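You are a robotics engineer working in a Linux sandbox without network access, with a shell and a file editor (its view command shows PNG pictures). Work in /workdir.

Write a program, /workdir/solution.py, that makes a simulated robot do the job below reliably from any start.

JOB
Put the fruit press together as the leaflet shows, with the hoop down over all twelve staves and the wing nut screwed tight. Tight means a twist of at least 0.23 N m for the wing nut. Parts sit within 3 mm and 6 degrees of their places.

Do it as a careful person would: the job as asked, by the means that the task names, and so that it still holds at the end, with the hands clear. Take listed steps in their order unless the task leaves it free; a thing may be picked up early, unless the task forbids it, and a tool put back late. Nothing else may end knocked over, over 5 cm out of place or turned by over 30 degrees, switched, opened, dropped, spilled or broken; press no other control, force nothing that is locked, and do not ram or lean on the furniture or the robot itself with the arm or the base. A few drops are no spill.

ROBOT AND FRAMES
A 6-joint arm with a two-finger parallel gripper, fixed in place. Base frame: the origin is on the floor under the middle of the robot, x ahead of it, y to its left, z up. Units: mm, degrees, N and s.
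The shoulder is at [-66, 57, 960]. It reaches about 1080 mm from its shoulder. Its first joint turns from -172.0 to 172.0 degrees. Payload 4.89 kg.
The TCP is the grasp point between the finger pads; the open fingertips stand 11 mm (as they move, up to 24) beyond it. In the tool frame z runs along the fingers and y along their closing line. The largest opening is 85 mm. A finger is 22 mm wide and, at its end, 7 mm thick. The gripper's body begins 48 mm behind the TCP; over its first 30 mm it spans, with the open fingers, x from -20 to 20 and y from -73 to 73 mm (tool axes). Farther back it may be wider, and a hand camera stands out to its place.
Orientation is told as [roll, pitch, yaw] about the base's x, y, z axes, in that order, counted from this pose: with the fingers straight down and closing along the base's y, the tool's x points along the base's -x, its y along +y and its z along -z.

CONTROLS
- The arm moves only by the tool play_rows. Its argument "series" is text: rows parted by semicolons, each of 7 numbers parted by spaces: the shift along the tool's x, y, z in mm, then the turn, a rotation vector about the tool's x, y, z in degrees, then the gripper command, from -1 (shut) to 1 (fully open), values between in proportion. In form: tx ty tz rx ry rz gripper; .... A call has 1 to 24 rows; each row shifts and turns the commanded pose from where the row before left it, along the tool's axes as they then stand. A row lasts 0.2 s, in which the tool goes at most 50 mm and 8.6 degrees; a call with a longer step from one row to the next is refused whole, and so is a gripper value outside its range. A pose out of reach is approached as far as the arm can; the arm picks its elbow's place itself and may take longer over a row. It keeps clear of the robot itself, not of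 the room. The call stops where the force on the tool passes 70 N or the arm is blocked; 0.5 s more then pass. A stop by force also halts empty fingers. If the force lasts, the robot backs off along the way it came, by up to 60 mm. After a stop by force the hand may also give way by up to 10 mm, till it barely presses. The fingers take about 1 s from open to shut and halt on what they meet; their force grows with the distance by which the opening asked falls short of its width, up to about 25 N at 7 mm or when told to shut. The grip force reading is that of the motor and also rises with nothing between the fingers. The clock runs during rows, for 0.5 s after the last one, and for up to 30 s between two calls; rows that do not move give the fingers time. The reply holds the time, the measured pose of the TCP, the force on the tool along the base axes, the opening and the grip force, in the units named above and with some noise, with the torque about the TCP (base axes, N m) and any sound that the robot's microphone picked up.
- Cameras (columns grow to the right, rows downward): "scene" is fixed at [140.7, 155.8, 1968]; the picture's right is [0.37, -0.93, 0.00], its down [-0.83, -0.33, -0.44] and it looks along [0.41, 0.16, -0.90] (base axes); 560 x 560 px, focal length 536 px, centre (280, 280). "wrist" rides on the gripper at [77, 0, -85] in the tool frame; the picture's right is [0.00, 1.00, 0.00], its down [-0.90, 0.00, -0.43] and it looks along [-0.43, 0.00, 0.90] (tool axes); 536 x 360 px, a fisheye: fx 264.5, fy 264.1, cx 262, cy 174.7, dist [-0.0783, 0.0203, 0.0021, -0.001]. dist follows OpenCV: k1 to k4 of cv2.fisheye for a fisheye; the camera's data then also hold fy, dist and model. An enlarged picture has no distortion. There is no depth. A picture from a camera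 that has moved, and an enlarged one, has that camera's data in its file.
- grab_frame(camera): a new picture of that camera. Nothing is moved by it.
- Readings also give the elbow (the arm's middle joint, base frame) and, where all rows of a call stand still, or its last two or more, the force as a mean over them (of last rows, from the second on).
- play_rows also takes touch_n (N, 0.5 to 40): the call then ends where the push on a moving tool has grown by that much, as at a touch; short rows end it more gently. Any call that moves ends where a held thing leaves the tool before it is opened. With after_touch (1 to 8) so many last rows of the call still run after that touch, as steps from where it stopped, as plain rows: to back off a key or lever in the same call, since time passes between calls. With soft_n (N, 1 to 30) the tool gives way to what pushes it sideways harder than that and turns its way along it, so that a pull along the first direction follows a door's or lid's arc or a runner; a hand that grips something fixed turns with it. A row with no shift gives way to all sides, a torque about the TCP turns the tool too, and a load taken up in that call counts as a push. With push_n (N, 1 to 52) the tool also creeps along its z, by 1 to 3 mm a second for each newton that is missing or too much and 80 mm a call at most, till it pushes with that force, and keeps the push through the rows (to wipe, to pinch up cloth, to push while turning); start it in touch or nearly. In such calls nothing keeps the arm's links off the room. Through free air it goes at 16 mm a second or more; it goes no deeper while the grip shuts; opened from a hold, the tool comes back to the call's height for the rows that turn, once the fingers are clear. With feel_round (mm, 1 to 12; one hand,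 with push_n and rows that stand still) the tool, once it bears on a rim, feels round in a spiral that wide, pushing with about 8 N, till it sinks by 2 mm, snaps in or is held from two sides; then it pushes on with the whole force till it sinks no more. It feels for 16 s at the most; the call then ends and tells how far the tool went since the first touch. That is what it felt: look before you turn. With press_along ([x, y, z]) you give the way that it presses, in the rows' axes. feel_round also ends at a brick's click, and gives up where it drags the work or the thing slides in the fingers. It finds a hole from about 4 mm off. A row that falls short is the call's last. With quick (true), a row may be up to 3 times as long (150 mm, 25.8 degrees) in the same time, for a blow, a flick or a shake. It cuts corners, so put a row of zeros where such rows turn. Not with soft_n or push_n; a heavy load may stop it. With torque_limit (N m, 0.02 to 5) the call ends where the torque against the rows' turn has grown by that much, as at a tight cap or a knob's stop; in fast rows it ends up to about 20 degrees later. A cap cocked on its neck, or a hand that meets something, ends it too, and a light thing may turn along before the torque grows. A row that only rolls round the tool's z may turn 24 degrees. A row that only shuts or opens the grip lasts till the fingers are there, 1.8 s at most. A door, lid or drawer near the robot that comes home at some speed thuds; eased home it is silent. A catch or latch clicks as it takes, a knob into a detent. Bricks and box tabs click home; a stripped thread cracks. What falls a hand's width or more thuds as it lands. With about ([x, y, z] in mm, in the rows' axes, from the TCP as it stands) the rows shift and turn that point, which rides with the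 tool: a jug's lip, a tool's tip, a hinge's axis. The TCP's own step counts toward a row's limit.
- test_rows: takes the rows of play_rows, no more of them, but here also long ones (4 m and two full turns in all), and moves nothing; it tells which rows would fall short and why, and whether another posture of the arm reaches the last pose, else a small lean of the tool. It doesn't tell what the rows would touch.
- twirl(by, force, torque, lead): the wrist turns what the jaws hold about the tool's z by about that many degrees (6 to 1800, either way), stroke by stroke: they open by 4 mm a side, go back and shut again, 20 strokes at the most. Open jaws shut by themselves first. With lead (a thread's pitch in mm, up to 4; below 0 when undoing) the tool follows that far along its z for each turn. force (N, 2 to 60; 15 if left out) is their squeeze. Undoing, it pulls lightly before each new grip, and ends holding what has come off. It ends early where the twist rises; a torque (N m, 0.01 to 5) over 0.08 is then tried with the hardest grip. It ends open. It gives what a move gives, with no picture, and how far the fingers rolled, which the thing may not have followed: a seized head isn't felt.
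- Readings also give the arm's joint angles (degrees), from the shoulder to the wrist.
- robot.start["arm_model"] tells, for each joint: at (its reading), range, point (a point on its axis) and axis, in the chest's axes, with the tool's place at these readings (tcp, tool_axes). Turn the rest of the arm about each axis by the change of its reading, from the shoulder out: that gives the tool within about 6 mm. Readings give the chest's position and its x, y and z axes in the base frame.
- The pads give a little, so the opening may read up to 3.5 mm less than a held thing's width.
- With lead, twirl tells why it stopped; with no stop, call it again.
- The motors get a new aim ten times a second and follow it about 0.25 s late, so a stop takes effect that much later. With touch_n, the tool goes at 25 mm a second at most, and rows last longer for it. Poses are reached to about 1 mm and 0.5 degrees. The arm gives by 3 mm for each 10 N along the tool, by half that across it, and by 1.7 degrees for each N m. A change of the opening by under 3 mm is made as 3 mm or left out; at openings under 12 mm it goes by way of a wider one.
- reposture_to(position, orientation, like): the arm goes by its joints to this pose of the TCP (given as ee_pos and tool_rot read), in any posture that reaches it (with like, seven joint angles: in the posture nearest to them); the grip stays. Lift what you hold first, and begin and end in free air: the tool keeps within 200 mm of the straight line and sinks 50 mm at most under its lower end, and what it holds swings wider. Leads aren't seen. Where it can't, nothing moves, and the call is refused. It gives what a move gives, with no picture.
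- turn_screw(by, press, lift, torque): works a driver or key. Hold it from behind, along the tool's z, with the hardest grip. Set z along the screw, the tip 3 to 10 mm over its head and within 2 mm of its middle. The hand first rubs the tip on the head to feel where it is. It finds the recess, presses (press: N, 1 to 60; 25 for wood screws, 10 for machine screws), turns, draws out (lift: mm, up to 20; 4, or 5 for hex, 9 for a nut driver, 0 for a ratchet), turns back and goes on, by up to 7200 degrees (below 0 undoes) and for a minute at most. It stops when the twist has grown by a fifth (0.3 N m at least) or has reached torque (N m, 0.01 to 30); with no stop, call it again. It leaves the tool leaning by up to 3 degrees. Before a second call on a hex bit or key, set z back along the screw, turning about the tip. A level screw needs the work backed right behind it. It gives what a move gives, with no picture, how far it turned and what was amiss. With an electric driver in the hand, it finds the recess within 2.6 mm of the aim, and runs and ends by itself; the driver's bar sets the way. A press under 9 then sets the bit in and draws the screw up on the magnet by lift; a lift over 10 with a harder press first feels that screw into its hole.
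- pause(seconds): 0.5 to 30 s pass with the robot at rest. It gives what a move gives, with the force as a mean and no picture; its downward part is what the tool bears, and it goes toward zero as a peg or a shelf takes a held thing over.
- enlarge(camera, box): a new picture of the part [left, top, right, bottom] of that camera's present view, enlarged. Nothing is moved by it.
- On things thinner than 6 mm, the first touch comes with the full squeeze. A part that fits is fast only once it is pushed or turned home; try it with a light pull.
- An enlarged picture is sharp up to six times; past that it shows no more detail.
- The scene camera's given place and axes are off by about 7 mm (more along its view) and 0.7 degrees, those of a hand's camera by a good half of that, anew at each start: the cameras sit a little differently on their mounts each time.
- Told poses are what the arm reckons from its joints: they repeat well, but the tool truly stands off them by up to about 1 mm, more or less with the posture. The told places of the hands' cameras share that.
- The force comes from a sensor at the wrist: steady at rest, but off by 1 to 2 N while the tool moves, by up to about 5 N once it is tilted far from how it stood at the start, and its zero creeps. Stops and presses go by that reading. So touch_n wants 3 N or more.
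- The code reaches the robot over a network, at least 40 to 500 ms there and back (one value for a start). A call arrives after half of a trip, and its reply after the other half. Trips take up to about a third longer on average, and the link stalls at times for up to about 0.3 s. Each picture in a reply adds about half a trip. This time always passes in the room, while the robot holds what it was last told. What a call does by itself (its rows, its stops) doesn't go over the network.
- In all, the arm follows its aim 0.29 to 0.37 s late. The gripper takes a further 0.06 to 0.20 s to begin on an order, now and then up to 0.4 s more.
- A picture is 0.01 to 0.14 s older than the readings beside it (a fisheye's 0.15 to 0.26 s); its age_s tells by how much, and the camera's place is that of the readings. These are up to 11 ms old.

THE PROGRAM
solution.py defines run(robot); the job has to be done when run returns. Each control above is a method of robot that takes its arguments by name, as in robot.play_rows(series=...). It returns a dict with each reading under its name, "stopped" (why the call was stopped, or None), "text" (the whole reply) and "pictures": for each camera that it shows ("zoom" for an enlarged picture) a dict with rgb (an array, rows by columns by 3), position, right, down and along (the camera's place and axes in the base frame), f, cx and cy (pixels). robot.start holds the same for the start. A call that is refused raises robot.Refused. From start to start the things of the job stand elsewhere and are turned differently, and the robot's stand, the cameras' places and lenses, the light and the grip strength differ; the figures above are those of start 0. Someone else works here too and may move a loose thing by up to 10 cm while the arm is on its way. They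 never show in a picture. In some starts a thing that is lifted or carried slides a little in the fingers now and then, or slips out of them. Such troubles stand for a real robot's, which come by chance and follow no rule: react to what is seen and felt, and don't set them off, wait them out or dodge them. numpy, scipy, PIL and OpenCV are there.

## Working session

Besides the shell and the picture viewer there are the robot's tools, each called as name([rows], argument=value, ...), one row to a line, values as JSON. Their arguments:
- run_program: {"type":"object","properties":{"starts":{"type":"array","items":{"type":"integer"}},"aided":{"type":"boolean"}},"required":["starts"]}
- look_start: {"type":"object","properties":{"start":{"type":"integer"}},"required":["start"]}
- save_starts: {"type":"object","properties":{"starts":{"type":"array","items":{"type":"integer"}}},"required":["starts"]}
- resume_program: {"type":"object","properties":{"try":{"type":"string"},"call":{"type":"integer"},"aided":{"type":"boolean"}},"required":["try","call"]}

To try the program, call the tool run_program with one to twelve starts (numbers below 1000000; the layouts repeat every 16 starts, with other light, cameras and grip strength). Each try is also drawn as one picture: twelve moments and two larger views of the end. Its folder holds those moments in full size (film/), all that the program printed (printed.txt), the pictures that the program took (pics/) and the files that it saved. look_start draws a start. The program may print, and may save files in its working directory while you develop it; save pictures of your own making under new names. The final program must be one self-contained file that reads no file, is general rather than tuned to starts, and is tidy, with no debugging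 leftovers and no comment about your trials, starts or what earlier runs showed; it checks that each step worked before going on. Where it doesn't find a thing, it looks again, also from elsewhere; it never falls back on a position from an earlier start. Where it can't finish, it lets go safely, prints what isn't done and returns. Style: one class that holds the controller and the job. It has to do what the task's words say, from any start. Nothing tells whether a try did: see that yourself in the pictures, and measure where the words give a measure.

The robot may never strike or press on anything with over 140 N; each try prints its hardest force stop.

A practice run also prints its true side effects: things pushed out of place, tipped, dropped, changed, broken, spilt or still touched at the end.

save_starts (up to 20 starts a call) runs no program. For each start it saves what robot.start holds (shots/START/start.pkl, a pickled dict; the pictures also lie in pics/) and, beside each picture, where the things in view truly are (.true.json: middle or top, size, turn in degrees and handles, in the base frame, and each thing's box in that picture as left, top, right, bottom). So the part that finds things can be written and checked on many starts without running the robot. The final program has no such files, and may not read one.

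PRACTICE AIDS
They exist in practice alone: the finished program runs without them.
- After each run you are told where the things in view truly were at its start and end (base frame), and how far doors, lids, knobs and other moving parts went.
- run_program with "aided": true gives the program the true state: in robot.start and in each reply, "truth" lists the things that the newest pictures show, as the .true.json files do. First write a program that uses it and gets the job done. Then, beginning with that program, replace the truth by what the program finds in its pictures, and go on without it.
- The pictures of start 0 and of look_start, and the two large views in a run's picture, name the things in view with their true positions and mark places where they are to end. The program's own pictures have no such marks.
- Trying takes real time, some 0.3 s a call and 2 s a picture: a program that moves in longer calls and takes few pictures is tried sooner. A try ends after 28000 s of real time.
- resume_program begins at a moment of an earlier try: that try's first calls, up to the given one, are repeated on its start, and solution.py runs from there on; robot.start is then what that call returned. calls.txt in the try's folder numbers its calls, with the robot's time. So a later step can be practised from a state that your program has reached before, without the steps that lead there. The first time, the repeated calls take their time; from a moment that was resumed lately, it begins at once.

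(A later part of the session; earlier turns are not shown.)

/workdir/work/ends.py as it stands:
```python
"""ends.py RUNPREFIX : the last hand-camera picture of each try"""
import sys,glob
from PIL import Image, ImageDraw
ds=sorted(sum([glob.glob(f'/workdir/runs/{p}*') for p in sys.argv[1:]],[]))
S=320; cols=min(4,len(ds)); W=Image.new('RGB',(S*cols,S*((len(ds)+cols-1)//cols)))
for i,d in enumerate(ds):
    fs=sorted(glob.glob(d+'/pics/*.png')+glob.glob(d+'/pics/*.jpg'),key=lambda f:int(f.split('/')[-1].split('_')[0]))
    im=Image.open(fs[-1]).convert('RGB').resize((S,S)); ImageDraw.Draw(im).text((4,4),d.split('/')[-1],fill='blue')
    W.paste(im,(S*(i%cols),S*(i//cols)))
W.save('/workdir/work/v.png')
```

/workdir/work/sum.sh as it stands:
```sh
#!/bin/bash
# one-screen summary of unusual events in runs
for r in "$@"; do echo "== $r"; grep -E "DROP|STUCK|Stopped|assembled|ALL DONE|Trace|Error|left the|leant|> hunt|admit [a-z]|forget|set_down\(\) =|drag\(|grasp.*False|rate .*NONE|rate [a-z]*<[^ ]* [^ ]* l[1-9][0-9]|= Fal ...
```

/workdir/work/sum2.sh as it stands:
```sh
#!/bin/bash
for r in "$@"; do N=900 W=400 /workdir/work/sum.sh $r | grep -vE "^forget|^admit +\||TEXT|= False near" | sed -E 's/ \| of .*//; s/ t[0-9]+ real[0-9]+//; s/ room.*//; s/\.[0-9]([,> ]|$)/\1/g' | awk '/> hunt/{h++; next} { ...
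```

run_program(starts=[534,535,536,537,538,539,540,541,542,543,544,545])

```text
start 534: the program ran to its end; ended at 1542 s after 778 calls; force stops 0; side effects: none; picture: runs/049_start534/film.png
truly, at the start (base frame, mm): fruit press pan middle [572.0, 354.0, 1008.0], turned -176.0 degrees; beech stave middle [465.0, 712.0, 962.0], turned -90.0 degrees; beech stave middle [465.0, 655.0, 962.0], turned -90.0 degrees; beech stave middle [465.0, 598.0, 962.0], turned -90.0 degrees; beech stave middle [525.0, 712.0, 962.0], turned -90.0 degrees; beech stave middle [525.0, 655.0, 962.0], turned -90.0 degrees; beech stave middle [525.0, 598.0, 962.0], turned -90.0 degrees; beech stave middle [585.0, 712.0, 962.0], turned -90.0 degrees; beech stave middle [585.0, 655.0, 962.0], turned -90.0 degrees; beech stave middle [585.0, 598.0, 962.0], turned -90.0 degrees; beech stave middle [645.0, 712.0, 962.0], turned -90.0 degrees; beech stave middle [645.0, 655.0, 962.0], turned -90.0 degrees; beech stave middle [645.0, 598.0, 962.0], turned -90.0 degrees; strainer disc middle [434.0, 128.0, 919.0], turned -88.0 degrees; pressing ram middle [421.0, -26.0, 955.0], turned 11.0 degrees; basket hoop middle [623.0, 29.0, 924.0], turned -90.0 degrees
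truly, at the end (base frame, mm): fruit press pan middle [575.0, 355.0, 1008.0], turned -177.0 degrees; beech stave middle [630.0, 316.0, 994.0], turned -117.0 degrees; beech stave middle [547.0, 289.0, 994.0], turned 152.0 degrees; beech stave middle [513.0, 342.0, 994.0], turned -87.0 degrees; beech stave middle [604.0, 400.0, 994.0], turned 153.0 degrees; beech stave middle [608.0, 292.0, 994.0], turned -147.0 degrees; beech stave middle [523.0, 311.0, 994.0], turned 123.0 degrees; beech stave middle [542.0, 396.0, 994.0], turned -147.0 degrees; beech stave middle [578.0, 283.0, 994.0], turned -177.0 degrees; beech stave middle [520.0, 373.0, 994.0], turned -117.0 degrees; beech stave middle [572.0, 406.0, 994.0], turned -177.0 degrees; beech stave middle [637.0, 347.0, 994.0], turned -87.0 degrees; strainer disc middle [575.0, 344.0, 951.0], turned -43.0 degrees; pressing ram middle [575.0, 345.0, 990.0], turned 28.0 degrees; basket hoop middle [575.0, 345.0, 1048.0], turned -58.0 degrees; round pressing block middle [576.0, 345.0, 1062.0], turned -88.0 degrees
The press is assembled and its wing nut is tight.
END real 3424.312868118286 sim 1541.9 calls 778 pics 134 min j1 -41.0

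start 535: the program ran to its end; ended at 1265 s after 709 calls; force stops 0; side effects: none; picture: runs/049_start535/film.png
truly, at the start (base frame, mm): fruit press pan middle [417.0, 181.0, 1008.0], turned -86.0 degrees; beech stave middle [315.0, 562.0, 962.0], turned -90.0 degrees; beech stave middle [315.0, 505.0, 962.0], turned -90.0 degrees; beech stave middle [315.0, 448.0, 962.0], turned -90.0 degrees; beech stave middle [375.0, 562.0, 962.0], turned -90.0 degrees; beech stave middle [375.0, 505.0, 962.0], turned -90.0 degrees; beech stave middle [375.0, 448.0, 962.0], turned -90.0 degrees; beech stave middle [435.0, 562.0, 962.0], turned -90.0 degrees; beech stave middle [435.0, 505.0, 962.0], turned -90.0 degrees; beech stave middle [435.0, 448.0, 962.0], turned -90.0 degrees; beech stave middle [495.0, 562.0, 962.0], turned -90.0 degrees; beech stave middle [495.0, 505.0, 962.0], turned -90.0 degrees; beech stave middle [495.0, 448.0, 962.0], turned -90.0 degrees; strainer disc middle [315.0, -24.0, 919.0], turned -90.0 degrees; pressing ram middle [316.0, -166.0, 955.0], turned -19.0 degrees; basket hoop middle [473.0, -121.0, 924.0], turned -90.0 degrees
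truly, at the end (base frame, mm): fruit press pan middle [417.0, 181.0, 1008.0], turned -86.0 degrees; beech stave middle [455.0, 237.0, 994.0], turned 154.0 degrees; beech stave middle [483.0, 155.0, 994.0], turned -117.0 degrees; beech stave middle [432.0, 120.0, 994.0], turned -176.0 degrees; beech stave middle [372.0, 209.0, 994.0], turned -117.0 degrees; beech stave middle [479.0, 217.0, 994.0], turned 123.0 degrees; beech stave middle [462.0, 130.0, 994.0], turned -146.0 degrees; beech stave middle [376.0, 147.0, 994.0], turned 124.0 degrees; beech stave middle [393.0, 233.0, 994.0], turned -147.0 degrees; beech stave middle [489.0, 186.0, 994.0], turned -87.0 degrees; beech stave middle [400.0, 126.0, 994.0], turned 154.0 degrees; beech stave middle [366.0, 178.0, 994.0], turned -86.0 degrees; beech stave middle [424.0, 244.0, 994.0], turned -176.0 degrees; strainer disc middle [427.0, 183.0, 951.0], turned 116.0 degrees; pressing ram middle [428.0, 183.0, 990.0], turned 90.0 degrees; basket hoop middle [428.0, 183.0, 1048.0], turned -71.0 degrees
The press is assembled and its wing nut is tight.
END real 3014.9656686782837 sim 1265.4 calls 709 pics 116 min j1 -41.5

start 536: the program ran to its end; ended at 1245 s after 713 calls; force stops 0; side effects: none; picture: runs/049_start536/film.png
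truly, at the start (base frame, mm): fruit press pan middle [549.0, 296.0, 1008.0], turned -94.0 degrees; beech stave middle [465.0, 662.0, 962.0], turned -90.0 degrees; beech stave middle [465.0, 605.0, 962.0], turned -90.0 degrees; beech stave middle [465.0, 548.0, 962.0], turned -90.0 degrees; beech stave middle [525.0, 662.0, 962.0], turned -90.0 degrees; beech stave middle [525.0, 605.0, 962.0], turned -90.0 degrees; beech stave middle [525.0, 548.0, 962.0], turned -90.0 degrees; beech stave middle [585.0, 662.0, 962.0], turned -90.0 degrees; beech stave middle [585.0, 605.0, 962.0], turned -90.0 degrees; beech stave middle [585.0, 548.0, 962.0], turned -90.0 degrees; beech stave middle [645.0, 662.0, 962.0], turned -90.0 degrees; beech stave middle [645.0, 605.0, 962.0], turned -90.0 degrees; beech stave middle [645.0, 548.0, 962.0], turned -90.0 degrees; strainer disc middle [467.0, 93.0, 919.0], turned -90.0 degrees; pressing ram middle [437.0, -73.0, 955.0], turned 137.0 degrees; basket hoop middle [623.0, -21.0, 924.0], turned -90.0 degrees
truly, at the end (base frame, mm): fruit press pan middle [549.0, 296.0, 1008.0], turned -94.0 degrees; beech stave middle [594.0, 346.0, 994.0], turned 146.0 degrees; beech stave middle [611.0, 260.0, 994.0], turned -123.0 degrees; beech stave middle [555.0, 233.0, 994.0], turned 176.0 degrees; beech stave middle [508.0, 329.0, 994.0], turned -124.0 degrees; beech stave middle [615.0, 322.0, 994.0], turned 116.0 degrees; beech stave middle [587.0, 239.0, 994.0], turned -154.0 degrees; beech stave middle [504.0, 267.0, 994.0], turned 115.0 degrees; beech stave middle [564.0, 356.0, 994.0], turned 176.0 degrees; beech stave middle [621.0, 291.0, 994.0], turned -94.0 degrees; beech stave middle [525.0, 244.0, 994.0], turned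 146.0 degrees; beech stave middle [498.0, 299.0, 994.0], turned -94.0 degrees; beech stave middle [532.0, 351.0, 994.0], turned -154.0 degrees; strainer disc middle [560.0, 295.0, 951.0], turned -109.0 degrees; pressing ram middle [560.0, 294.0, 990.0], turned 177.0 degrees; basket hoop middle [559.0, 295.0, 1048.0], turned -64.0 degrees
The press is assembled and its wing nut is tight.
END real 3053.534868478775 sim 1244.9 calls 713 pics 116 min j1 -40.1

start 537: the program ran to its end; ended at 1394 s after 699 calls; force stops 0; side effects: none; picture: runs/049_start537/film.png
truly, at the start (base frame, mm): fruit press pan middle [546.0, 300.0, 1008.0], turned -90.0 degrees; beech stave middle [458.0, 663.0, 962.0], turned -90.0 degrees; beech stave middle [458.0, 606.0, 962.0], turned -90.0 degrees; beech stave middle [459.0, 549.0, 962.0], turned -90.0 degrees; beech stave middle [518.0, 663.0, 962.0], turned -90.0 degrees; beech stave middle [518.0, 606.0, 962.0], turned -90.0 degrees; beech stave middle [519.0, 549.0, 962.0], turned -90.0 degrees; beech stave middle [578.0, 664.0, 962.0], turned -90.0 degrees; beech stave middle [578.0, 607.0, 962.0], turned -90.0 degrees; beech stave middle [579.0, 550.0, 962.0], turned -90.0 degrees; beech stave middle [638.0, 664.0, 962.0], turned -90.0 degrees; beech stave middle [638.0, 607.0, 962.0], turned -90.0 degrees; beech stave middle [639.0, 550.0, 962.0], turned -90.0 degrees; strainer disc middle [464.0, 94.0, 919.0], turned -90.0 degrees; pressing ram middle [425.0, -63.0, 955.0], turned 78.0 degrees; basket hoop middle [621.0, -19.0, 924.0], turned -90.0 degrees
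truly, at the end (base frame, mm): fruit press pan middle [546.0, 300.0, 1008.0], turned -90.0 degrees; beech stave middle [587.0, 355.0, 994.0], turned 150.0 degrees; beech stave middle [611.0, 270.0, 994.0], turned -119.0 degrees; beech stave middle [557.0, 238.0, 994.0], turned -180.0 degrees; beech stave middle [503.0, 331.0, 994.0], turned -119.0 degrees; beech stave middle [610.0, 331.0, 994.0], turned 120.0 degrees; beech stave middle [588.0, 247.0, 994.0], turned -149.0 degrees; beech stave middle [503.0, 269.0, 994.0], turned 121.0 degrees; beech stave middle [557.0, 363.0, 994.0], turned -180.0 degrees; beech stave middle [619.0, 301.0, 994.0], turned -90.0 degrees; beech stave middle [526.0, 246.0, 994.0], turned 150.0 degrees; beech stave middle [495.0, 300.0, 994.0], turned -90.0 degrees; beech stave middle [526.0, 354.0, 994.0], turned -150.0 degrees; strainer disc middle [558.0, 300.0, 951.0], turned -120.0 degrees; pressing ram middle [557.0, 300.0, 990.0], turned 87.0 degrees; basket hoop middle [557.0, 300.0, 1048.0], turned -60.0 degrees
The press is assembled and its wing nut is tight.
END real 3183.1285893917084 sim 1393.8 calls 699 pics 116 min j1 -47.8

start 538: the program ran to its end; ended at 1224 s after 708 calls; force stops 0; side effects: none; picture: runs/049_start538/film.png
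truly, at the start (base frame, mm): fruit press pan middle [400.0, 232.0, 1008.0], turned 0.0 degrees; beech stave middle [365.0, 612.0, 962.0], turned -90.0 degrees; beech stave middle [365.0, 555.0, 962.0], turned -90.0 degrees; beech stave middle [365.0, 498.0, 962.0], turned -90.0 degrees; beech stave middle [425.0, 612.0, 962.0], turned -90.0 degrees; beech stave middle [425.0, 555.0, 962.0], turned -90.0 degrees; beech stave middle [425.0, 498.0, 962.0], turned -90.0 degrees; beech stave middle [485.0, 612.0, 962.0], turned -90.0 degrees; beech stave middle [485.0, 555.0, 962.0], turned -90.0 degrees; beech stave middle [485.0, 498.0, 962.0], turned -90.0 degrees; beech stave middle [545.0, 612.0, 962.0], turned -90.0 degrees; beech stave middle [545.0, 555.0, 962.0], turned -90.0 degrees; beech stave middle [545.0, 498.0, 962.0], turned -90.0 degrees; strainer disc middle [367.0, 43.0, 919.0], turned -90.0 degrees; pressing ram middle [367.0, -93.0, 955.0], turned -90.0 degrees; basket hoop middle [523.0, -71.0, 924.0], turned -90.0 degrees
truly, at the end (base frame, mm): fruit press pan middle [400.0, 230.0, 1008.0], turned 0.0 degrees; beech stave middle [346.0, 272.0, 994.0], turned -120.0 degrees; beech stave middle [430.0, 295.0, 994.0], turned 149.0 degrees; beech stave middle [461.0, 241.0, 994.0], turned -90.0 degrees; beech stave middle [369.0, 187.0, 994.0], turned 150.0 degrees; beech stave middle [368.0, 295.0, 994.0], turned -150.0 degrees; beech stave middle [430.0, 187.0, 994.0], turned -150.0 degrees; beech stave middle [346.0, 210.0, 994.0], turned 120.0 degrees; beech stave middle [399.0, 303.0, 994.0], turned -180.0 degrees; beech stave middle [453.0, 210.0, 994.0], turned -120.0 degrees; beech stave middle [400.0, 179.0, 994.0], turned 180.0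 degrees; beech stave middle [338.0, 241.0, 994.0], turned -90.0 degrees; strainer disc middle [400.0, 242.0, 951.0], turned -22.0 degrees; pressing ram middle [400.0, 241.0, 990.0], turned -43.0 degrees; basket hoop middle [400.0, 241.0, 1048.0], turned -60.0 degrees; round pressing block middle [399.0, 241.0, 1062.0], turned -62.0 degrees
The press is assembled and its wing nut is tight.
END real 3000.5600171089172 sim 1223.8 calls 708 pics 116 min j1 -61.7

start 539: the program ran to its end; ended at 1371 s after 724 calls; force stops 0; side effects: none; picture: runs/049_start539/film.png
truly, at the start (base frame, mm): fruit press pan middle [514.0, 338.0, 1008.0], turned -91.0 degrees; beech stave middle [415.0, 712.0, 962.0], turned -90.0 degrees; beech stave middle [415.0, 655.0, 962.0], turned -90.0 degrees; beech stave middle [415.0, 598.0, 962.0], turned -90.0 degrees; beech stave middle [475.0, 712.0, 962.0], turned -90.0 degrees; beech stave middle [475.0, 655.0, 962.0], turned -90.0 degrees; beech stave middle [475.0, 598.0, 962.0], turned -90.0 degrees; beech stave middle [535.0, 712.0, 962.0], turned -90.0 degrees; beech stave middle [535.0, 655.0, 962.0], turned -90.0 degrees; beech stave middle [535.0, 598.0, 962.0], turned -90.0 degrees; beech stave middle [595.0, 712.0, 962.0], turned -90.0 degrees; beech stave middle [595.0, 655.0, 962.0], turned -90.0 degrees; beech stave middle [595.0, 598.0, 962.0], turned -90.0 degrees; strainer disc middle [390.0, 135.0, 919.0], turned -168.0 degrees; pressing ram middle [419.0, -19.0, 955.0], turned -7.0 degrees; basket hoop middle [573.0, 29.0, 924.0], turned -90.0 degrees
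truly, at the end (base frame, mm): fruit press pan middle [513.0, 339.0, 1008.0], turned -92.0 degrees; beech stave middle [557.0, 391.0, 994.0], turned 148.0 degrees; beech stave middle [577.0, 305.0, 994.0], turned -122.0 degrees; beech stave middle [522.0, 276.0, 994.0], turned 178.0 degrees; beech stave middle [472.0, 371.0, 994.0], turned -122.0 degrees; beech stave middle [553.0, 284.0, 994.0], turned -152.0 degrees; beech stave middle [469.0, 309.0, 994.0], turned 118.0 degrees; beech stave middle [495.0, 393.0, 994.0], turned -152.0 degrees; beech stave middle [586.0, 336.0, 994.0], turned -92.0 degrees; beech stave middle [491.0, 286.0, 994.0], turned 148.0 degrees; beech stave middle [462.0, 340.0, 994.0], turned -92.0 degrees; beech stave middle [526.0, 400.0, 994.0], turned 178.0 degrees; strainer disc middle [525.0, 339.0, 951.0], turned -84.0 degrees; pressing ram middle [524.0, 338.0, 990.0], turned 27.0 degrees; basket hoop middle [524.0, 339.0, 1048.0], turned -77.0 degrees; round pressing block middle [525.0, 338.0, 1062.0], turned -79.0 degrees
The press is assembled and its wing nut is tight.
END real 3291.7423276901245 sim 1371.2 calls 724 pics 118 min j1 -39.4

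start 540: the program ran to its end; ended at 2930 s after 1495 calls; force stops 0; side effects: none; picture: runs/049_start540/film.png
truly, at the start (base frame, mm): fruit press pan middle [520.0, 257.0, 1008.0], turned -93.0 degrees; beech stave middle [465.0, 612.0, 962.0], turned -90.0 degrees; beech stave middle [465.0, 555.0, 962.0], turned -90.0 degrees; beech stave middle [465.0, 498.0, 962.0], turned -90.0 degrees; beech stave middle [525.0, 612.0, 962.0], turned -90.0 degrees; beech stave middle [525.0, 555.0, 962.0], turned -90.0 degrees; beech stave middle [525.0, 498.0, 962.0], turned -90.0 degrees; beech stave middle [585.0, 612.0, 962.0], turned -90.0 degrees; beech stave middle [585.0, 555.0, 962.0], turned -90.0 degrees; beech stave middle [585.0, 498.0, 962.0], turned -90.0 degrees; beech stave middle [645.0, 612.0, 962.0], turned -90.0 degrees; beech stave middle [645.0, 555.0, 962.0], turned -90.0 degrees; beech stave middle [645.0, 498.0, 962.0], turned -90.0 degrees; strainer disc middle [422.0, 52.0, 919.0], turned -19.0 degrees; pressing ram middle [440.0, -128.0, 955.0], turned -13.0 degrees; basket hoop middle [623.0, -71.0, 924.0], turned -90.0 degrees
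truly, at the end (base frame, mm): fruit press pan middle [526.0, 245.0, 1008.0], turned -98.0 degrees; beech stave middle [575.0, 292.0, 994.0], turned 142.0 degrees; beech stave middle [585.0, 205.0, 994.0], turned -128.0 degrees; beech stave middle [528.0, 182.0, 994.0], turned 172.0 degrees; beech stave middle [488.0, 282.0, 994.0], turned -128.0 degrees; beech stave middle [560.0, 186.0, 994.0], turned -158.0 degrees; beech stave middle [476.0, 252.0, 994.0], turned -98.0 degrees; beech stave middle [545.0, 305.0, 994.0], turned 172.0 degrees; beech stave middle [598.0, 235.0, 994.0], turned -98.0 degrees; beech stave middle [499.0, 195.0, 994.0], turned 142.0 degrees; beech stave middle [479.0, 221.0, 994.0], turned 112.0 degrees; beech stave middle [514.0, 301.0, 994.0], turned -158.0 degrees; strainer disc middle [538.0, 244.0, 951.0], turned 44.0 degrees; pressing ram middle [538.0, 244.0, 990.0], turned 22.0 degrees; basket hoop middle [537.0, 245.0, 1048.0], turned -68.0 degrees; round pressing block middle [536.0, 243.0, 1080.0], turned 163.0 degrees
The press is assembled and its wing nut is tight.
END real 5045.207367181778 sim 2929.8 calls 1495 pics 286 min j1 -49.7

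start 541: the program ran to its end; ended at 1471 s after 719 calls; force stops 0; side effects: none; picture: runs/049_start541/film.png
truly, at the start (base frame, mm): fruit press pan middle [374.0, 210.0, 1008.0], turned -86.0 degrees; beech stave middle [315.0, 562.0, 962.0], turned -90.0 degrees; beech stave middle [315.0, 505.0, 962.0], turned -90.0 degrees; beech stave middle [315.0, 448.0, 962.0], turned -90.0 degrees; beech stave middle [375.0, 562.0, 962.0], turned -90.0 degrees; beech stave middle [375.0, 505.0, 962.0], turned -90.0 degrees; beech stave middle [375.0, 448.0, 962.0], turned -90.0 degrees; beech stave middle [435.0, 562.0, 962.0], turned -90.0 degrees; beech stave middle [435.0, 505.0, 962.0], turned -90.0 degrees; beech stave middle [435.0, 448.0, 962.0], turned -90.0 degrees; beech stave middle [495.0, 562.0, 962.0], turned -90.0 degrees; beech stave middle [495.0, 505.0, 962.0], turned -90.0 degrees; beech stave middle [495.0, 448.0, 962.0], turned -90.0 degrees; strainer disc middle [297.0, 11.0, 919.0], turned 19.0 degrees; pressing ram middle [290.0, -142.0, 955.0], turned -134.0 degrees; basket hoop middle [473.0, -121.0, 924.0], turned -90.0 degrees
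truly, at the end (base frame, mm): fruit press pan middle [375.0, 209.0, 1008.0], turned -85.0 degrees; beech stave middle [412.0, 267.0, 994.0], turned 155.0 degrees; beech stave middle [442.0, 184.0, 994.0], turned -115.0 degrees; beech stave middle [391.0, 149.0, 994.0], turned -175.0 degrees; beech stave middle [330.0, 236.0, 994.0], turned -115.0 degrees; beech stave middle [436.0, 245.0, 994.0], turned 125.0 degrees; beech stave middle [421.0, 159.0, 994.0], turned -145.0 degrees; beech stave middle [335.0, 175.0, 994.0], turned 125.0 degrees; beech stave middle [350.0, 261.0, 994.0], turned -145.0 degrees; beech stave middle [447.0, 215.0, 994.0], turned -85.0 degrees; beech stave middle [359.0, 154.0, 994.0], turned 155.0 degrees; beech stave middle [324.0, 205.0, 994.0], turned -84.0 degrees; beech stave middle [380.0, 272.0, 994.0], turned -175.0 degrees; strainer disc middle [386.0, 210.0, 951.0], turned -128.0 degrees; pressing ram middle [386.0, 209.0, 990.0], turned -25.0 degrees; basket hoop middle [386.0, 211.0, 1048.0], turned -55.0 degrees
The press is assembled and its wing nut is tight.
END real 3384.020192861557 sim 1470.9 calls 719 pics 118 min j1 -39.0

start 542: the program ran to its end; ended at 1442 s after 794 calls; force stops 0; side effects: none; picture: runs/049_start542/film.png
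truly, at the start (base frame, mm): fruit press pan middle [498.0, 187.0, 1008.0], turned -97.0 degrees; beech stave middle [402.0, 551.0, 962.0], turned -89.0 degrees; beech stave middle [403.0, 494.0, 962.0], turned -89.0 degrees; beech stave middle [404.0, 437.0, 962.0], turned -89.0 degrees; beech stave middle [462.0, 552.0, 962.0], turned -89.0 degrees; beech stave middle [463.0, 495.0, 962.0], turned -89.0 degrees; beech stave middle [464.0, 438.0, 962.0], turned -89.0 degrees; beech stave middle [522.0, 554.0, 962.0], turned -89.0 degrees; beech stave middle [523.0, 497.0, 962.0], turned -89.0 degrees; beech stave middle [524.0, 440.0, 962.0], turned -89.0 degrees; beech stave middle [582.0, 555.0, 962.0], turned -89.0 degrees; beech stave middle [583.0, 498.0, 962.0], turned -89.0 degrees; beech stave middle [584.0, 441.0, 962.0], turned -89.0 degrees; strainer disc middle [398.0, -25.0, 919.0], turned -145.0 degrees; pressing ram middle [429.0, -204.0, 955.0], turned -174.0 degrees; basket hoop middle [574.0, -129.0, 924.0], turned -89.0 degrees
truly, at the end (base frame, mm): fruit press pan middle [448.0, 196.0, 1008.0], turned -100.0 degrees; beech stave middle [499.0, 242.0, 994.0], turned 140.0 degrees; beech stave middle [506.0, 155.0, 994.0], turned -130.0 degrees; beech stave middle [448.0, 134.0, 994.0], turned 170.0 degrees; beech stave middle [438.0, 253.0, 994.0], turned -160.0 degrees; beech stave middle [520.0, 184.0, 994.0], turned -101.0 degrees; beech stave middle [480.0, 136.0, 994.0], turned -160.0 degrees; beech stave middle [398.0, 205.0, 994.0], turned -100.0 degrees; beech stave middle [470.0, 256.0, 994.0], turned 170.0 degrees; beech stave middle [517.0, 216.0, 994.0], turned 110.0 degrees; beech stave middle [419.0, 147.0, 994.0],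 turned 141.0 degrees; beech stave middle [401.0, 173.0, 994.0], turned 110.0 degrees; beech stave middle [412.0, 234.0, 994.0], turned -130.0 degrees; strainer disc middle [459.0, 194.0, 951.0], turned 178.0 degrees; pressing ram middle [460.0, 195.0, 990.0], turned -139.0 degrees; basket hoop middle [458.0, 195.0, 1048.0], turned -68.0 degrees
The press is assembled and its wing nut is tight.
END real 3438.868111371994 sim 1442.4 calls 794 pics 132 min j1 -63.4

start 543: the program ran to its end; ended at 1617 s after 770 calls; force stops 0; side effects: none; picture: runs/049_start543/film.png
truly, at the start (base frame, mm): fruit press pan middle [464.0, 215.0, 1008.0], turned -90.0 degrees; beech stave middle [358.0, 557.0, 962.0], turned -89.0 degrees; beech stave middle [359.0, 500.0, 962.0], turned -89.0 degrees; beech stave middle [360.0, 443.0, 962.0], turned -89.0 degrees; beech stave middle [418.0, 558.0, 962.0], turned -89.0 degrees; beech stave middle [419.0, 501.0, 962.0], turned -89.0 degrees; beech stave middle [420.0, 444.0, 962.0], turned -89.0 degrees; beech stave middle [478.0, 559.0, 962.0], turned -89.0 degrees; beech stave middle [479.0, 502.0, 962.0], turned -89.0 degrees; beech stave middle [480.0, 445.0, 962.0], turned -89.0 degrees; beech stave middle [538.0, 560.0, 962.0], turned -89.0 degrees; beech stave middle [539.0, 503.0, 962.0], turned -89.0 degrees; beech stave middle [540.0, 446.0, 962.0], turned -89.0 degrees; strainer disc middle [368.0, -12.0, 919.0], turned -89.0 degrees; pressing ram middle [337.0, -178.0, 955.0], turned -112.0 degrees; basket hoop middle [525.0, -124.0, 924.0], turned -89.0 degrees
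truly, at the end (base frame, mm): fruit press pan middle [465.0, 214.0, 1008.0], turned -90.0 degrees; beech stave middle [506.0, 268.0, 994.0], turned 150.0 degrees; beech stave middle [529.0, 183.0, 994.0], turned -120.0 degrees; beech stave middle [476.0, 152.0, 994.0], turned -179.0 degrees; beech stave middle [421.0, 245.0, 994.0], turned -120.0 degrees; beech stave middle [529.0, 245.0, 994.0], turned 120.0 degrees; beech stave middle [507.0, 160.0, 994.0], turned -150.0 degrees; beech stave middle [422.0, 183.0, 994.0], turned 120.0 degrees; beech stave middle [475.0, 276.0, 994.0], turned 180.0 degrees; beech stave middle [538.0, 214.0, 994.0], turned -90.0 degrees; beech stave middle [445.0, 160.0, 994.0], turned 149.0 degrees; beech stave middle [413.0, 214.0, 994.0], turned -90.0 degrees; beech stave middle [444.0, 268.0, 994.0], turned -150.0 degrees; strainer disc middle [476.0, 215.0, 951.0], turned -8.0 degrees; pressing ram middle [476.0, 213.0, 990.0], turned -38.0 degrees; basket hoop middle [476.0, 215.0, 1048.0], turned -61.0 degrees
The press is assembled and its wing nut is tight.
END real 3626.6555869579315 sim 1617.0 calls 770 pics 127 min j1 -54.8

start 544: the program ran to its end; ended at 1262 s after 707 calls; force stops 0; side effects: none; picture: runs/049_start544/film.png
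truly, at the start (base frame, mm): fruit press pan middle [609.0, 256.0, 1008.0], turned -96.0 degrees; beech stave middle [515.0, 612.0, 962.0], turned -90.0 degrees; beech stave middle [515.0, 555.0, 962.0], turned -90.0 degrees; beech stave middle [515.0, 498.0, 962.0], turned -90.0 degrees; beech stave middle [575.0, 612.0, 962.0], turned -90.0 degrees; beech stave middle [575.0, 555.0, 962.0], turned -90.0 degrees; beech stave middle [575.0, 498.0, 962.0], turned -90.0 degrees; beech stave middle [635.0, 612.0, 962.0], turned -90.0 degrees; beech stave middle [635.0, 555.0, 962.0], turned -90.0 degrees; beech stave middle [635.0, 498.0, 962.0], turned -90.0 degrees; beech stave middle [695.0, 612.0, 962.0], turned -90.0 degrees; beech stave middle [695.0, 555.0, 962.0], turned -90.0 degrees; beech stave middle [695.0, 498.0, 962.0], turned -90.0 degrees; strainer disc middle [478.0, 55.0, 919.0], turned -85.0 degrees; pressing ram middle [517.0, -93.0, 955.0], turned -90.0 degrees; basket hoop middle [673.0, -71.0, 924.0], turned -90.0 degrees
truly, at the end (base frame, mm): fruit press pan middle [610.0, 255.0, 1008.0], turned -96.0 degrees; beech stave middle [657.0, 304.0, 994.0], turned 145.0 degrees; beech stave middle [671.0, 218.0, 994.0], turned -125.0 degrees; beech stave middle [615.0, 193.0, 994.0], turned 174.0 degrees; beech stave middle [596.0, 311.0, 994.0], turned -156.0 degrees; beech stave middle [682.0, 248.0, 994.0], turned -96.0 degrees; beech stave middle [646.0, 198.0, 994.0], turned -156.0 degrees; beech stave middle [559.0, 261.0, 994.0], turned -96.0 degrees; beech stave middle [627.0, 316.0, 994.0], turned 174.0 degrees; beech stave middle [677.0, 280.0, 994.0], turned 114.0 degrees; beech stave middle [584.0, 204.0, 994.0], turned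 144.0 degrees; beech stave middle [565.0, 229.0, 994.0], turned 114.0 degrees; beech stave middle [570.0, 290.0, 994.0], turned -126.0 degrees; pressing ram middle [620.0, 254.0, 990.0], turned -47.0 degrees; basket hoop middle [621.0, 255.0, 1048.0], turned -67.0 degrees; round pressing block middle [621.0, 255.0, 1080.0], turned -82.0 degrees
The press is assembled and its wing nut is tight.
END real 3062.6779584884644 sim 1261.8 calls 707 pics 117 min j1 -33.1

start 545: the program ran to its end; ended at 1365 s after 696 calls; force stops 0; side effects: none; picture: runs/049_start545/film.png
truly, at the start (base frame, mm): fruit press pan middle [570.0, 238.0, 1008.0], turned -93.0 degrees; beech stave middle [515.0, 612.0, 962.0], turned -90.0 degrees; beech stave middle [515.0, 555.0, 962.0], turned -90.0 degrees; beech stave middle [515.0, 498.0, 962.0], turned -90.0 degrees; beech stave middle [575.0, 612.0, 962.0], turned -90.0 degrees; beech stave middle [575.0, 555.0, 962.0], turned -90.0 degrees; beech stave middle [575.0, 498.0, 962.0], turned -90.0 degrees; beech stave middle [635.0, 612.0, 962.0], turned -90.0 degrees; beech stave middle [635.0, 555.0, 962.0], turned -90.0 degrees; beech stave middle [635.0, 498.0, 962.0], turned -90.0 degrees; beech stave middle [695.0, 612.0, 962.0], turned -90.0 degrees; beech stave middle [695.0, 555.0, 962.0], turned -90.0 degrees; beech stave middle [695.0, 498.0, 962.0], turned -90.0 degrees; strainer disc middle [517.0, 43.0, 919.0], turned -90.0 degrees; pressing ram middle [526.0, -102.0, 955.0], turned 77.0 degrees; basket hoop middle [673.0, -71.0, 924.0], turned -90.0 degrees
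truly, at the end (base frame, mm): fruit press pan middle [571.0, 239.0, 1008.0], turned -94.0 degrees; beech stave middle [617.0, 289.0, 994.0], turned 145.0 degrees; beech stave middle [634.0, 203.0, 994.0], turned -124.0 degrees; beech stave middle [578.0, 176.0, 994.0], turned 176.0 degrees; beech stave middle [554.0, 294.0, 994.0], turned -154.0 degrees; beech stave middle [644.0, 234.0, 994.0], turned -94.0 degrees; beech stave middle [610.0, 182.0, 994.0], turned -154.0 degrees; beech stave middle [520.0, 242.0, 994.0], turned -94.0 degrees; beech stave middle [586.0, 299.0, 994.0], turned 176.0 degrees; beech stave middle [637.0, 265.0, 994.0], turned 116.0 degrees; beech stave middle [548.0, 186.0, 994.0], turned 146.0 degrees; beech stave middle [526.0, 210.0, 994.0], turned 116.0 degrees; beech stave middle [531.0, 272.0, 994.0], turned -124.0 degrees; strainer disc middle [583.0, 238.0, 951.0], turned -56.0 degrees; pressing ram middle [583.0, 238.0, 990.0], turned 103.0 degrees; basket hoop middle [582.0, 238.0, 1048.0], turned -63.0 degrees
The press is assembled and its wing nut is tight.
END real 3057.0204017162323 sim 1365.3 calls 696 pics 116 min j1 -34.7
```

```bash
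cd /workdir; for s in 534 535 536 537 538 539 540 541 542 543 544 545; do N=60 W=170 work/sum2.sh 049_start$s | grep -v "spin(\|The press\|END real"; done 2>&1 | cut -c1-150; grep -c "leant" runs/049_*/trace.txt | grep -v ":0"; cd work; python ends.py 049
```

```text
== 049_start534
#314 play_rows stopped=stopped in row 14: the held thing left the tool; the commanded pose is now the measured one {'heard': 'thud'}
#328 locate(stave 8) = None
(1 hunts) admit stave<582,564,908 y41 l0>s0.67
admit washer<401,539,906 y-0 l25>s0.54
#594 rate washer<401,539,906 y-0 l25>s0.54 n32 cost 17 w40 o56 <391,535,930 y106 l24>
#629 play_rows stopped=stopped in row 2: the held thing left the tool; the commanded pose is now the measured one {}
#643 locate(wing nut) = None
(1 hunts) admit nut<633,519,909 y-175 l0>s0.53
#769 twist(0.03,141.09) = True Mz0.51 <576,343,1130 y-28 l0>
== 049_start535
#700 twist(-0.01,203.03) = True Mz0.54 <427,182,1131 y16 l0>
== 049_start536
#704 twist(0.02,156.07) = True Mz0.55 <559,295,1129 y-54 l0>
== 049_start537
#524 rate block<391,544,906 y0 l18>s0.54 n58 cost 13 w54 o70 <383,547,929 y89 l21>
#690 twist(0.00,186.83) = True Mz0.46 <557,300,1128 y4 l0>
== 049_start538
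#528 rate block<442,672,903 y-0 l13>s0.46 n50 cost 12 w54 o70 <442,680,926 y90 l3>
#699 twist(0.02,138.46) = True Mz0.52 <399,241,1129 y-52 l0>
== 049_start539
#715 twist(0.02,142.49) = True Mz0.51 <524,338,1130 y-34 l0>
== 049_start540
#512 play_rows stopped=stopped in row 9: the held thing left the tool; the commanded pose is now the measured one {'heard': 'thud'}
#526 locate(block 2) = None
(1 hunts) admit block<655,210,899 y-0 l0>s0.60
(1 hunts) admit block<655,210,898 y-0 l0>s0.59
(1 hunts) admit block<655,210,899 y-0 l0>s0.58
(1 hunts) admit block<655,210,898 y-0 l0>s0.57
(1 hunts) admit block<655,210,898 y-0 l0>s0.60
(1 hunts) admit block<655,210,898 y-0 l0>s0.58
#709 grasp(block<656,210,899 y-0 l0>s0.58,ns) = False w69
(1 hunts) admit block<655,210,898 y-0 l0>s0.59
(14 hunts) admit block<493,185,899 y-0 l0>s0.33
#994 refind_pan() = view197
(2 hunts) admit block<480,322,933 y-14 l85>s0.59
#1033 rate block<480,322,933 y-14 l85>s0.59 n15 cost 1256 w54 o70 <502,312,944 y-14 l45>
#1033 rate block<480,322,933 y-14 l85>s0.59 n39 cost 144 w54 o70 <474,320,942 y-14 l53>
#1043 grasp(block<480,322,933 y-14 l85>s0.59,ns) = False w70
(1 hunts) #1069 refind_pan() = view213
(6 hunts) admit block<787,614,902 y-1 l16>s0.34
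(1 hunts) admit block<786,617,900 y-0 l7>s0.32
(1 hunts) admit block<787,615,903 y-0 l13>s0.33
(2 hunts) admit block<655,242,899 y-0 l0>s0.49
#1270 refind_pan() = view259
(1 hunts) admit block<646,168,899 y-0 l0>s0.63
#1313 refind_pan() = view267
#1486 twist(0.00,143.02) = True Mz0.47 <536,243,1130 y-44 l0>
== 049_start541
#710 twist(0.01,193.74) = True Mz0.53 <384,210,1130 y17 l0>
== 049_start542
(1 hunts) admit nut<625,515,909 y-86 l0>s0.55
#627 grasp(nut<625,515,908 y-86 l0>s0.55,ns) = False w43
(1 hunts) admit nut<625,516,908 y93 l0>s0.59
#665 set_down() = None
#785 twist(0.00,143.70) = True Mz0.46 <459,194,1129 y-40 l0>
== 049_start543
(1 hunts) admit nut<610,459,903 y46 l24>s0.55
#592 rate nut<610,459,903 y46 l24>s0.55 n18 cost 1110 w28 o44 <611,458,936 y20 l10>
#600 grasp(nut<610,460,903 y46 l24>s0.55,ns) = False w44
(1 hunts) admit nut<610,459,904 y46 l25>s0.58
#621 rate nut<610,459,903 y46 l25>s0.58 n18 cost 1107 w28 o44 <618,458,932 y46 l15>
#621 rate nut<610,459,903 y46 l25>s0.58 n28 cost 33 w68 o84 <614,469,937 y-28 l32>
#638 set_down() = None
#761 twist(0.00,195.86) = True Mz0.58 <475,213,1129 y-7 l0>
== 049_start544
#698 twist(0.03,150.98) = True Mz0.52 <621,254,1130 y-37 l0>
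== 049_start545
#580 rate nut<768,514,901 y1 l14>s0.44 n9 cost 40 w28 o44 <762,514,934 y1 l21>
#687 twist(0.00,131.34) = True Mz0.48 <582,237,1130 y-29 l0>
```

View /workdir/work/v.png

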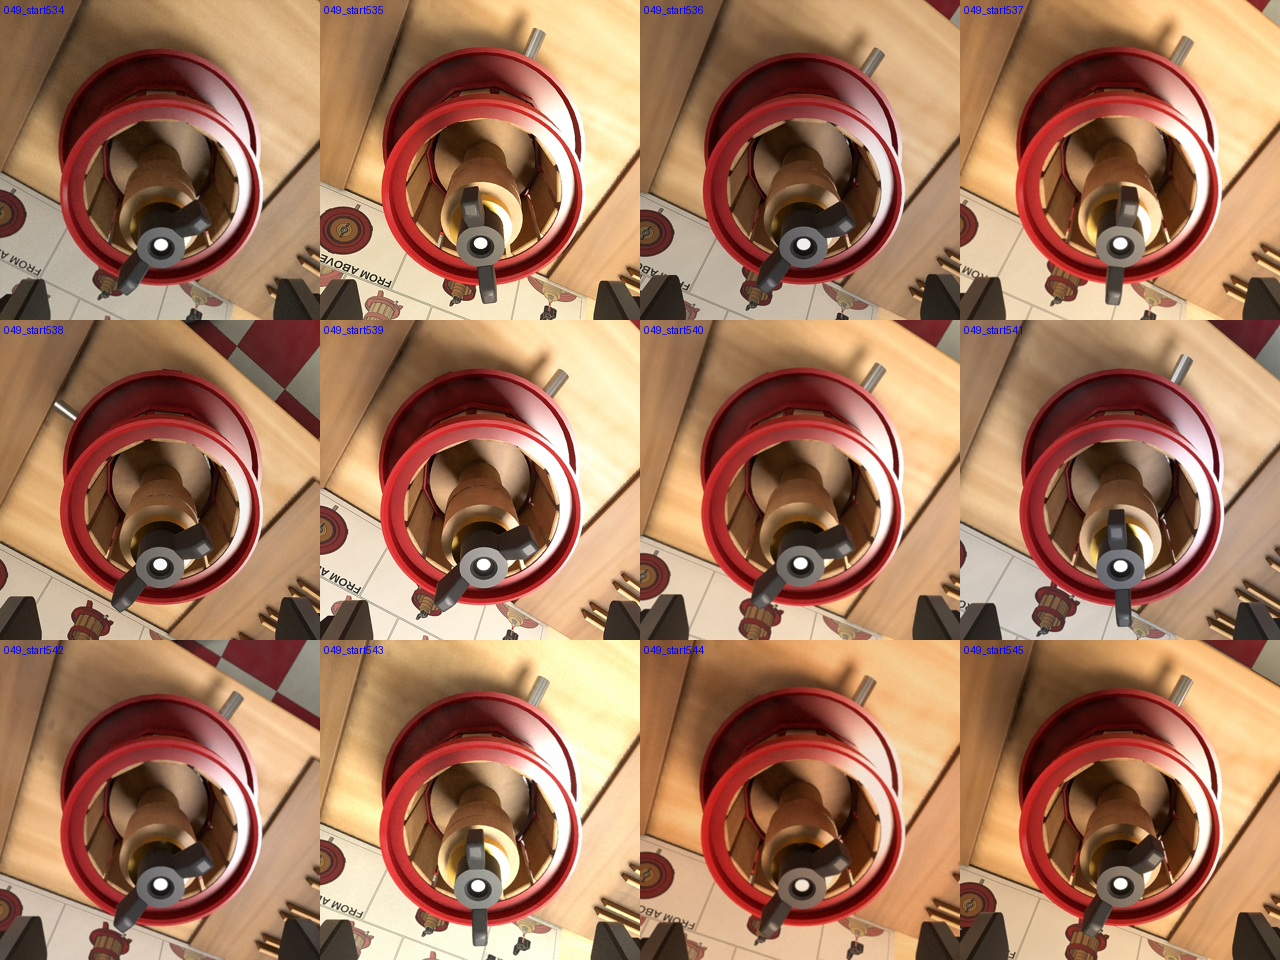

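```bash
cd /workdir; awk '/#526 locate/{f=1} f' runs/049_start540/trace.txt | grep -v "track_pan\|admit  |\|trued" | head -75 | cut -c1-200; echo; awk '/#1270 refind/{f=1} f' runs/049_start540/trace.txt | grep -v "track_pan\|admit  |\|trued" | head -24 | cut -c1-200
```

```text
  #526 locate(block 2) = None
  #526 t1074 real2171 > hunt([ 617.   160.1 1163.5])
      admit block<655.3,210.5,899.2 y-0.0 l0.0>s0.60 | of ['block', 'up', 0.55] [0.6, 0.21, 0.19, 0.17, 0.15]
  #542 hunt([ 617.   160.1 1163.5]) = None
    #546 review(block<655.4,210.2,899.1 y-0.0 l0.0>s0.60) = view102
    #546 rate block<655.4,210.2,899.1 y-0.0 l0.0>s0.60 n62 cost 1068 w54 o70 <658.7,211.1,923.1 y15.0 l10.0> room -4.2 0.7s
    #550 t1121 play{'touch_n': 6} n8 ok=False <657.9,210.3,994.2 y14.9 l9.6> err[-0.8 -0.8 33.1][ 0.1 -0.4 -0.1] F[ 1.7 -0.2  1.1] M[0.01 0.29 0.04] w69.9
    #550 travel = None
      forget block<655.4,210.2,899.1 y-0.0 l0.0>s0.60
    #550 t1121 real2236 > hunt([655.4 210.2 908.1])
        admit block<655.4,210.5,898.8 y-0.0 l0.0>s0.59 | of ['block', 'up', 0.55] [0.59, 0.18, 0.15, 0.14, 0.12]
    #568 hunt([655.4 210.2 908.1]) = None
    #572 review(block<655.4,210.2,899.2 y-0.0 l0.0>s0.59) = view107
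    #572 rate block<655.4,210.2,899.2 y-0.0 l0.0>s0.59 n62 cost 1074 w54 o70 <653.7,213.2,923.1 y120.0 l10.0> room -4.3 0.7s
      #572 rate block<655.4,210.2,899.2 y-0.0 l0.0>s0.59 n105 cost 1079 w54 o70 <649.3,204.1,924.1 y45.0 l35.0> room -6.5 1.3s
      #576 t1174 play{'touch_n': 6} n8 ok=False <648.7,204.0,1046.8 y45.1 l34.7> err[-0.6 -0.1 84.7][ 0.4 -0.3 -0.2] F[ 3.5 -1.9  1.6] M[0.16 0.49 0.28] w69.9
      #576 travel = None
        forget block<655.4,210.2,899.2 y-0.0 l0.0>s0.59
      #576 t1174 real2319 > hunt([655.4 210.2 908.2])
          admit block<655.2,210.3,899.2 y-0.0 l0.0>s0.58 | of ['block', 'up', 0.55] [0.58, 0.18, 0.13, 0.13, 0.12]
      #593 hunt([655.4 210.2 908.2]) = None
    #593 stand_up(block<655.4,210.2,899.2 y-0.0 l0.0>s0.59) = None
    #597 review(block<655.3,210.4,899.2 y-0.0 l0.0>s0.58) = view112
    #597 rate block<655.3,210.4,899.2 y-0.0 l0.0>s0.58 n62 cost 1074 w54 o70 <653.5,213.4,923.1 y120.0 l10.0> room -4.3 0.7s
      #597 rate block<655.3,210.4,899.2 y-0.0 l0.0>s0.58 n105 cost 1081 w54 o70 <653.0,202.0,924.1 y75.0 l35.0> room -6.7 1.1s
      #597 make_room(block<655.3,210.4,899.2 y-0.0 l0.0>s0.58) = False
      #601 t1227 play{'touch_n': 6} n8 ok=False <653.5,202.0,1032.8 y75.0 l35.1> err[ 0.5 -0.  70.7][-0.4  0.1  0.2] F[ 2.4 -1.6 -0.4] M[0.21 0.29 0.22] w69.9
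      #601 travel = None
        forget block<655.3,210.4,899.2 y-0.0 l0.0>s0.58
      #601 t1227 real2399 > hunt([655.3 210.4 908.2])
          admit block<655.4,210.4,898.9 y-0.0 l0.0>s0.57 | of ['block', 'up', 0.55] [0.57, 0.18, 0.12, 0.12, 0.12]
      #619 hunt([655.3 210.4 908.2]) = None
    #619 stand_up(block<655.3,210.4,899.2 y-0.0 l0.0>s0.58) = None
    #623 review(block<535.0,419.3,909.2 y-0.0 l0.0>s0.67) = view117
    #623 rate block<535.0,419.3,909.2 y-0.0 l0.0>s0.67 n63 cost 8 w54 o70 <534.2,420.7,934.3 y-60.0 l25.0> room 19.9 0.7s
    remeasure block <535.0,419.3,909.2 y-0.0 l0.0> -> <535.6,419.9,908.8 y-0.0 l0.0> = True near 0.81 view118
    #631 grasp(block<535.6,419.9,908.8 y-0.0 l0.0>s0.67,ns) = True w54.0
  #631 pick(block 2,[ns,ns,ns,ns,ns,ns,..]) = None
    #634 bring(block 2) = 270.00
    #635 measure_held() = None s[0.82,0.82,0.22] moved<-0.2,0.5,-0.0 y-0.0 l0.2>[-0.2 -0.1 -0. ] w54.0
      #638 t1303 play{'touch_n': 5} n16 ok=False <529.8,256.9,1078.2 y26.5 l24.7> err[ 0.3  0.7 15.2][ 0.   0.1 -0.3] F[ 2.5 -0.2  1.8] M[0.00 0.36 0.10] w54.0
    #638 lower(block 2,270.00,[0. 0.]) = True gap0.2
  #638 place(block 2) = True
  #645 locate(block 2) = block<530.2,256.8,1053.4 y176.9 l0.0>s0.79 s0.79 rel<0.3,-0.0,1.2 y0.0 l0.0>
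#645 fit_in(block 2) = <530.2,256.8,1053.4 y176.9 l0.0>
#645 t1313 real2534 > fit_in(block 3)
    #649 review(block<655.1,210.4,899.2 y-0.0 l0.0>s0.57) = view122
    #649 rate block<655.1,210.4,899.2 y-0.0 l0.0>s0.57 n62 cost 1074 w54 o70 <653.4,213.4,923.1 y120.0 l10.0> room -4.3 0.8s
    #653 t1334 play{'touch_n': 6} n8 ok=False <653.3,213.6,970.7 y120.0 l9.9> err[-0.1  0.2  9.6][ 0.4 -0.1 -0.1] F[1.3 0.  1.2] M[-0.01 0.08 0.05] w69.9
    #653 travel = None
      forget block<655.1,210.4,899.2 y-0.0 l0.0>s0.57
    #653 t1334 real2561 > hunt([655.1 210.4 908.2])
        admit block<655.4,210.4,898.8 y-0.0 l0.0>s0.60 | of ['block', 'up', 0.55] [0.6, 0.15, 0.13, 0.13, 0.12]
    #671 hunt([655.1 210.4 908.2]) = None
    #675 review(block<655.2,210.3,899.2 y-0.0 l0.0>s0.60) = view127
    #675 rate block<655.2,210.3,899.2 y-0.0 l0.0>s0.60 n62 cost 1130 w54 o70 <655.2,206.8,923.1 y-90.0 l10.0> room -6.1 0.7s
      #675 rate block<655.2,210.3,899.2 y-0.0 l0.0>s0.60 n105 cost 1132 w54 o70 <655.2,218.9,924.1 y90.0 l35.0> room -6.6 1.3s
      #675 make_room(block<655.2,210.3,899.2 y-0.0 l0.0>s0.60) = False
      #679 t1391 play{'touch_n': 6} n8 ok=False <655.1,218.2,1046.4 y90.0 l34.7> err[-0.1 -0.7 84.3][0.1 0.3 0.1] F[0.5 2.  1.2] M[-0.15 0.02 0.03] w69.9
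      #679 travel = None
        forget block<655.2,210.3,899.2 y-0.0 l0.0>s0.60
      #679 t1391 real2650 > hunt([655.2 210.3 908.2])
          admit block<655.5,210.5,898.9 y-0.0 l0.0>s0.58 | of ['block', 'up', 0.55] [0.58, 0.16, 0.15, 0.14, 0.14]
      #697 hunt([655.2 210.3 908.2]) = None
    #697 stand_up(block<655.2,210.3,899.2 y-0.0 l0.0>s0.60) = None
    #701 review(block<655.4,210.3,899.2 y-0.0 l0.0>s0.58) = view132
    #701 rate block<655.4,210.3,899.2 y-0.0 l0.0>s0.58 n62 cost 1136 w54 o70 <656.2,208.9,924.2 y120.0 l25.0> room -7.6 0.8s
      #701 rate block<655.4,210.3,899.2 y-0.0 l0.0>s0.58 n105 cost 1152 w54 o70 <659.8,202.8,924.1 y-60.0 l35.0> room -13.2 1.3s
      remeasure block <655.4,210.3,899.2 y-0.0 l0.0> -> <656.0,210.3,899.3 y-0.0 l0.0> = True near 0.94 view133
        #708 t1455 play{'touch_n': 5} n4 ok=False <661.1,203.1,931.8 y-60.1 l34.8> err[0.8 0.3 7.6][0.3 0.2 0.1] F[ 0.6 -0.5 -1.4] M[0.16 0.11 0.01] w69.9
      #709 grasp(block<656.0,210.3,899.3 y-0.0 l0.0>s0.58,ns) = False w69.9
        forget block<656.0,210.3,899.3 y-0.0 l0.0>s0.58
      #709 t1457 real2757 > hunt([656.  210.3 908.3])
          admit block<655.4,210.4,898.8 y-0.0 l0.0>s0.59 | of ['block', 'up', 0.55] [0.59, 0.13, 0.13, 0.13, 0.13]
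      #726 hunt([656.  210.3 908.3]) = None

      #1270 refind_pan() = view259
    #1270 uncover([[682.6 242.3 899.1]
 [682.6 242.3 903.6]
 [682.6 242.3 908.) = True
      remeasure block <655.6,242.3,899.1 y-0.0 l0.0> -> <655.6,242.3,899.1 y-0.0 l0.0> = False near -0.04 view260
        forget block<655.6,242.3,899.1 y-0.0 l0.0>s0.49
      #1274 t2487 real4093 > hunt([655.6 242.3 908.1])
          admit block<646.8,168.0,899.0 y-0.0 l0.0>s0.63 | of ['block', 'up', 0.55] [0.63, 0.43, 0.15, 0.15, 0.15]
      #1290 hunt([655.6 242.3 908.1]) = None
    #1290 review(block<655.6,242.3,899.1 y-0.0 l0.0>s0.49) = None
    #1294 review(block<646.4,167.9,899.2 y-0.0 l0.0>s0.63) = view265
        #1308 spot_pan(view266,[549.7 220.1 899.2],130) = [0.33,<540.7,244.5,899.4 y23.4 l0.0>]
      #1313 refind_pan() = view267
    #1313 uncover([[673.4 167.9 899.2]
 [673.4 167.9 903.7]
 [673.4 167.9 908.) = True
    #1317 review(block<646.6,167.7,899.2 y-0.0 l0.0>s0.63) = view268
    #1317 rate block<646.6,167.7,899.2 y-0.0 l0.0>s0.63 n62 cost 61 w54 o70 <644.8,170.8,923.1 y120.0 l10.0> room 0.2 0.5s
    remeasure block <646.6,167.7,899.2 y-0.0 l0.0> -> <646.8,167.7,898.8 y-0.0 l0.0> = True near 0.85 view269
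    #1326 grasp(block<646.8,167.7,898.8 y-0.0 l0.0>s0.63,ns) = True w54.0
  #1326 pick(block 3,[ns,ns,ns,ns,ns,ns,..]) = None
    #1330 bring(block 3) = 75.00
    #1331 measure_held() = None s[0.82,0.81,0.18] moved<0.3,-0.6,0.2 y-0.0 l0.3>[ 0.1  0.2 -0. ] w54.0
      #1334 t2608 play{'touch_n': 5} n16 ok=False <540.9,244.3,1094.6 y16.3 l10.2> err[-0.4 -0.5 15. ][0.4 0.  0.3] F[1.7 0.2 1. ] M[-0.01 0.18 0.05] w54.0
```

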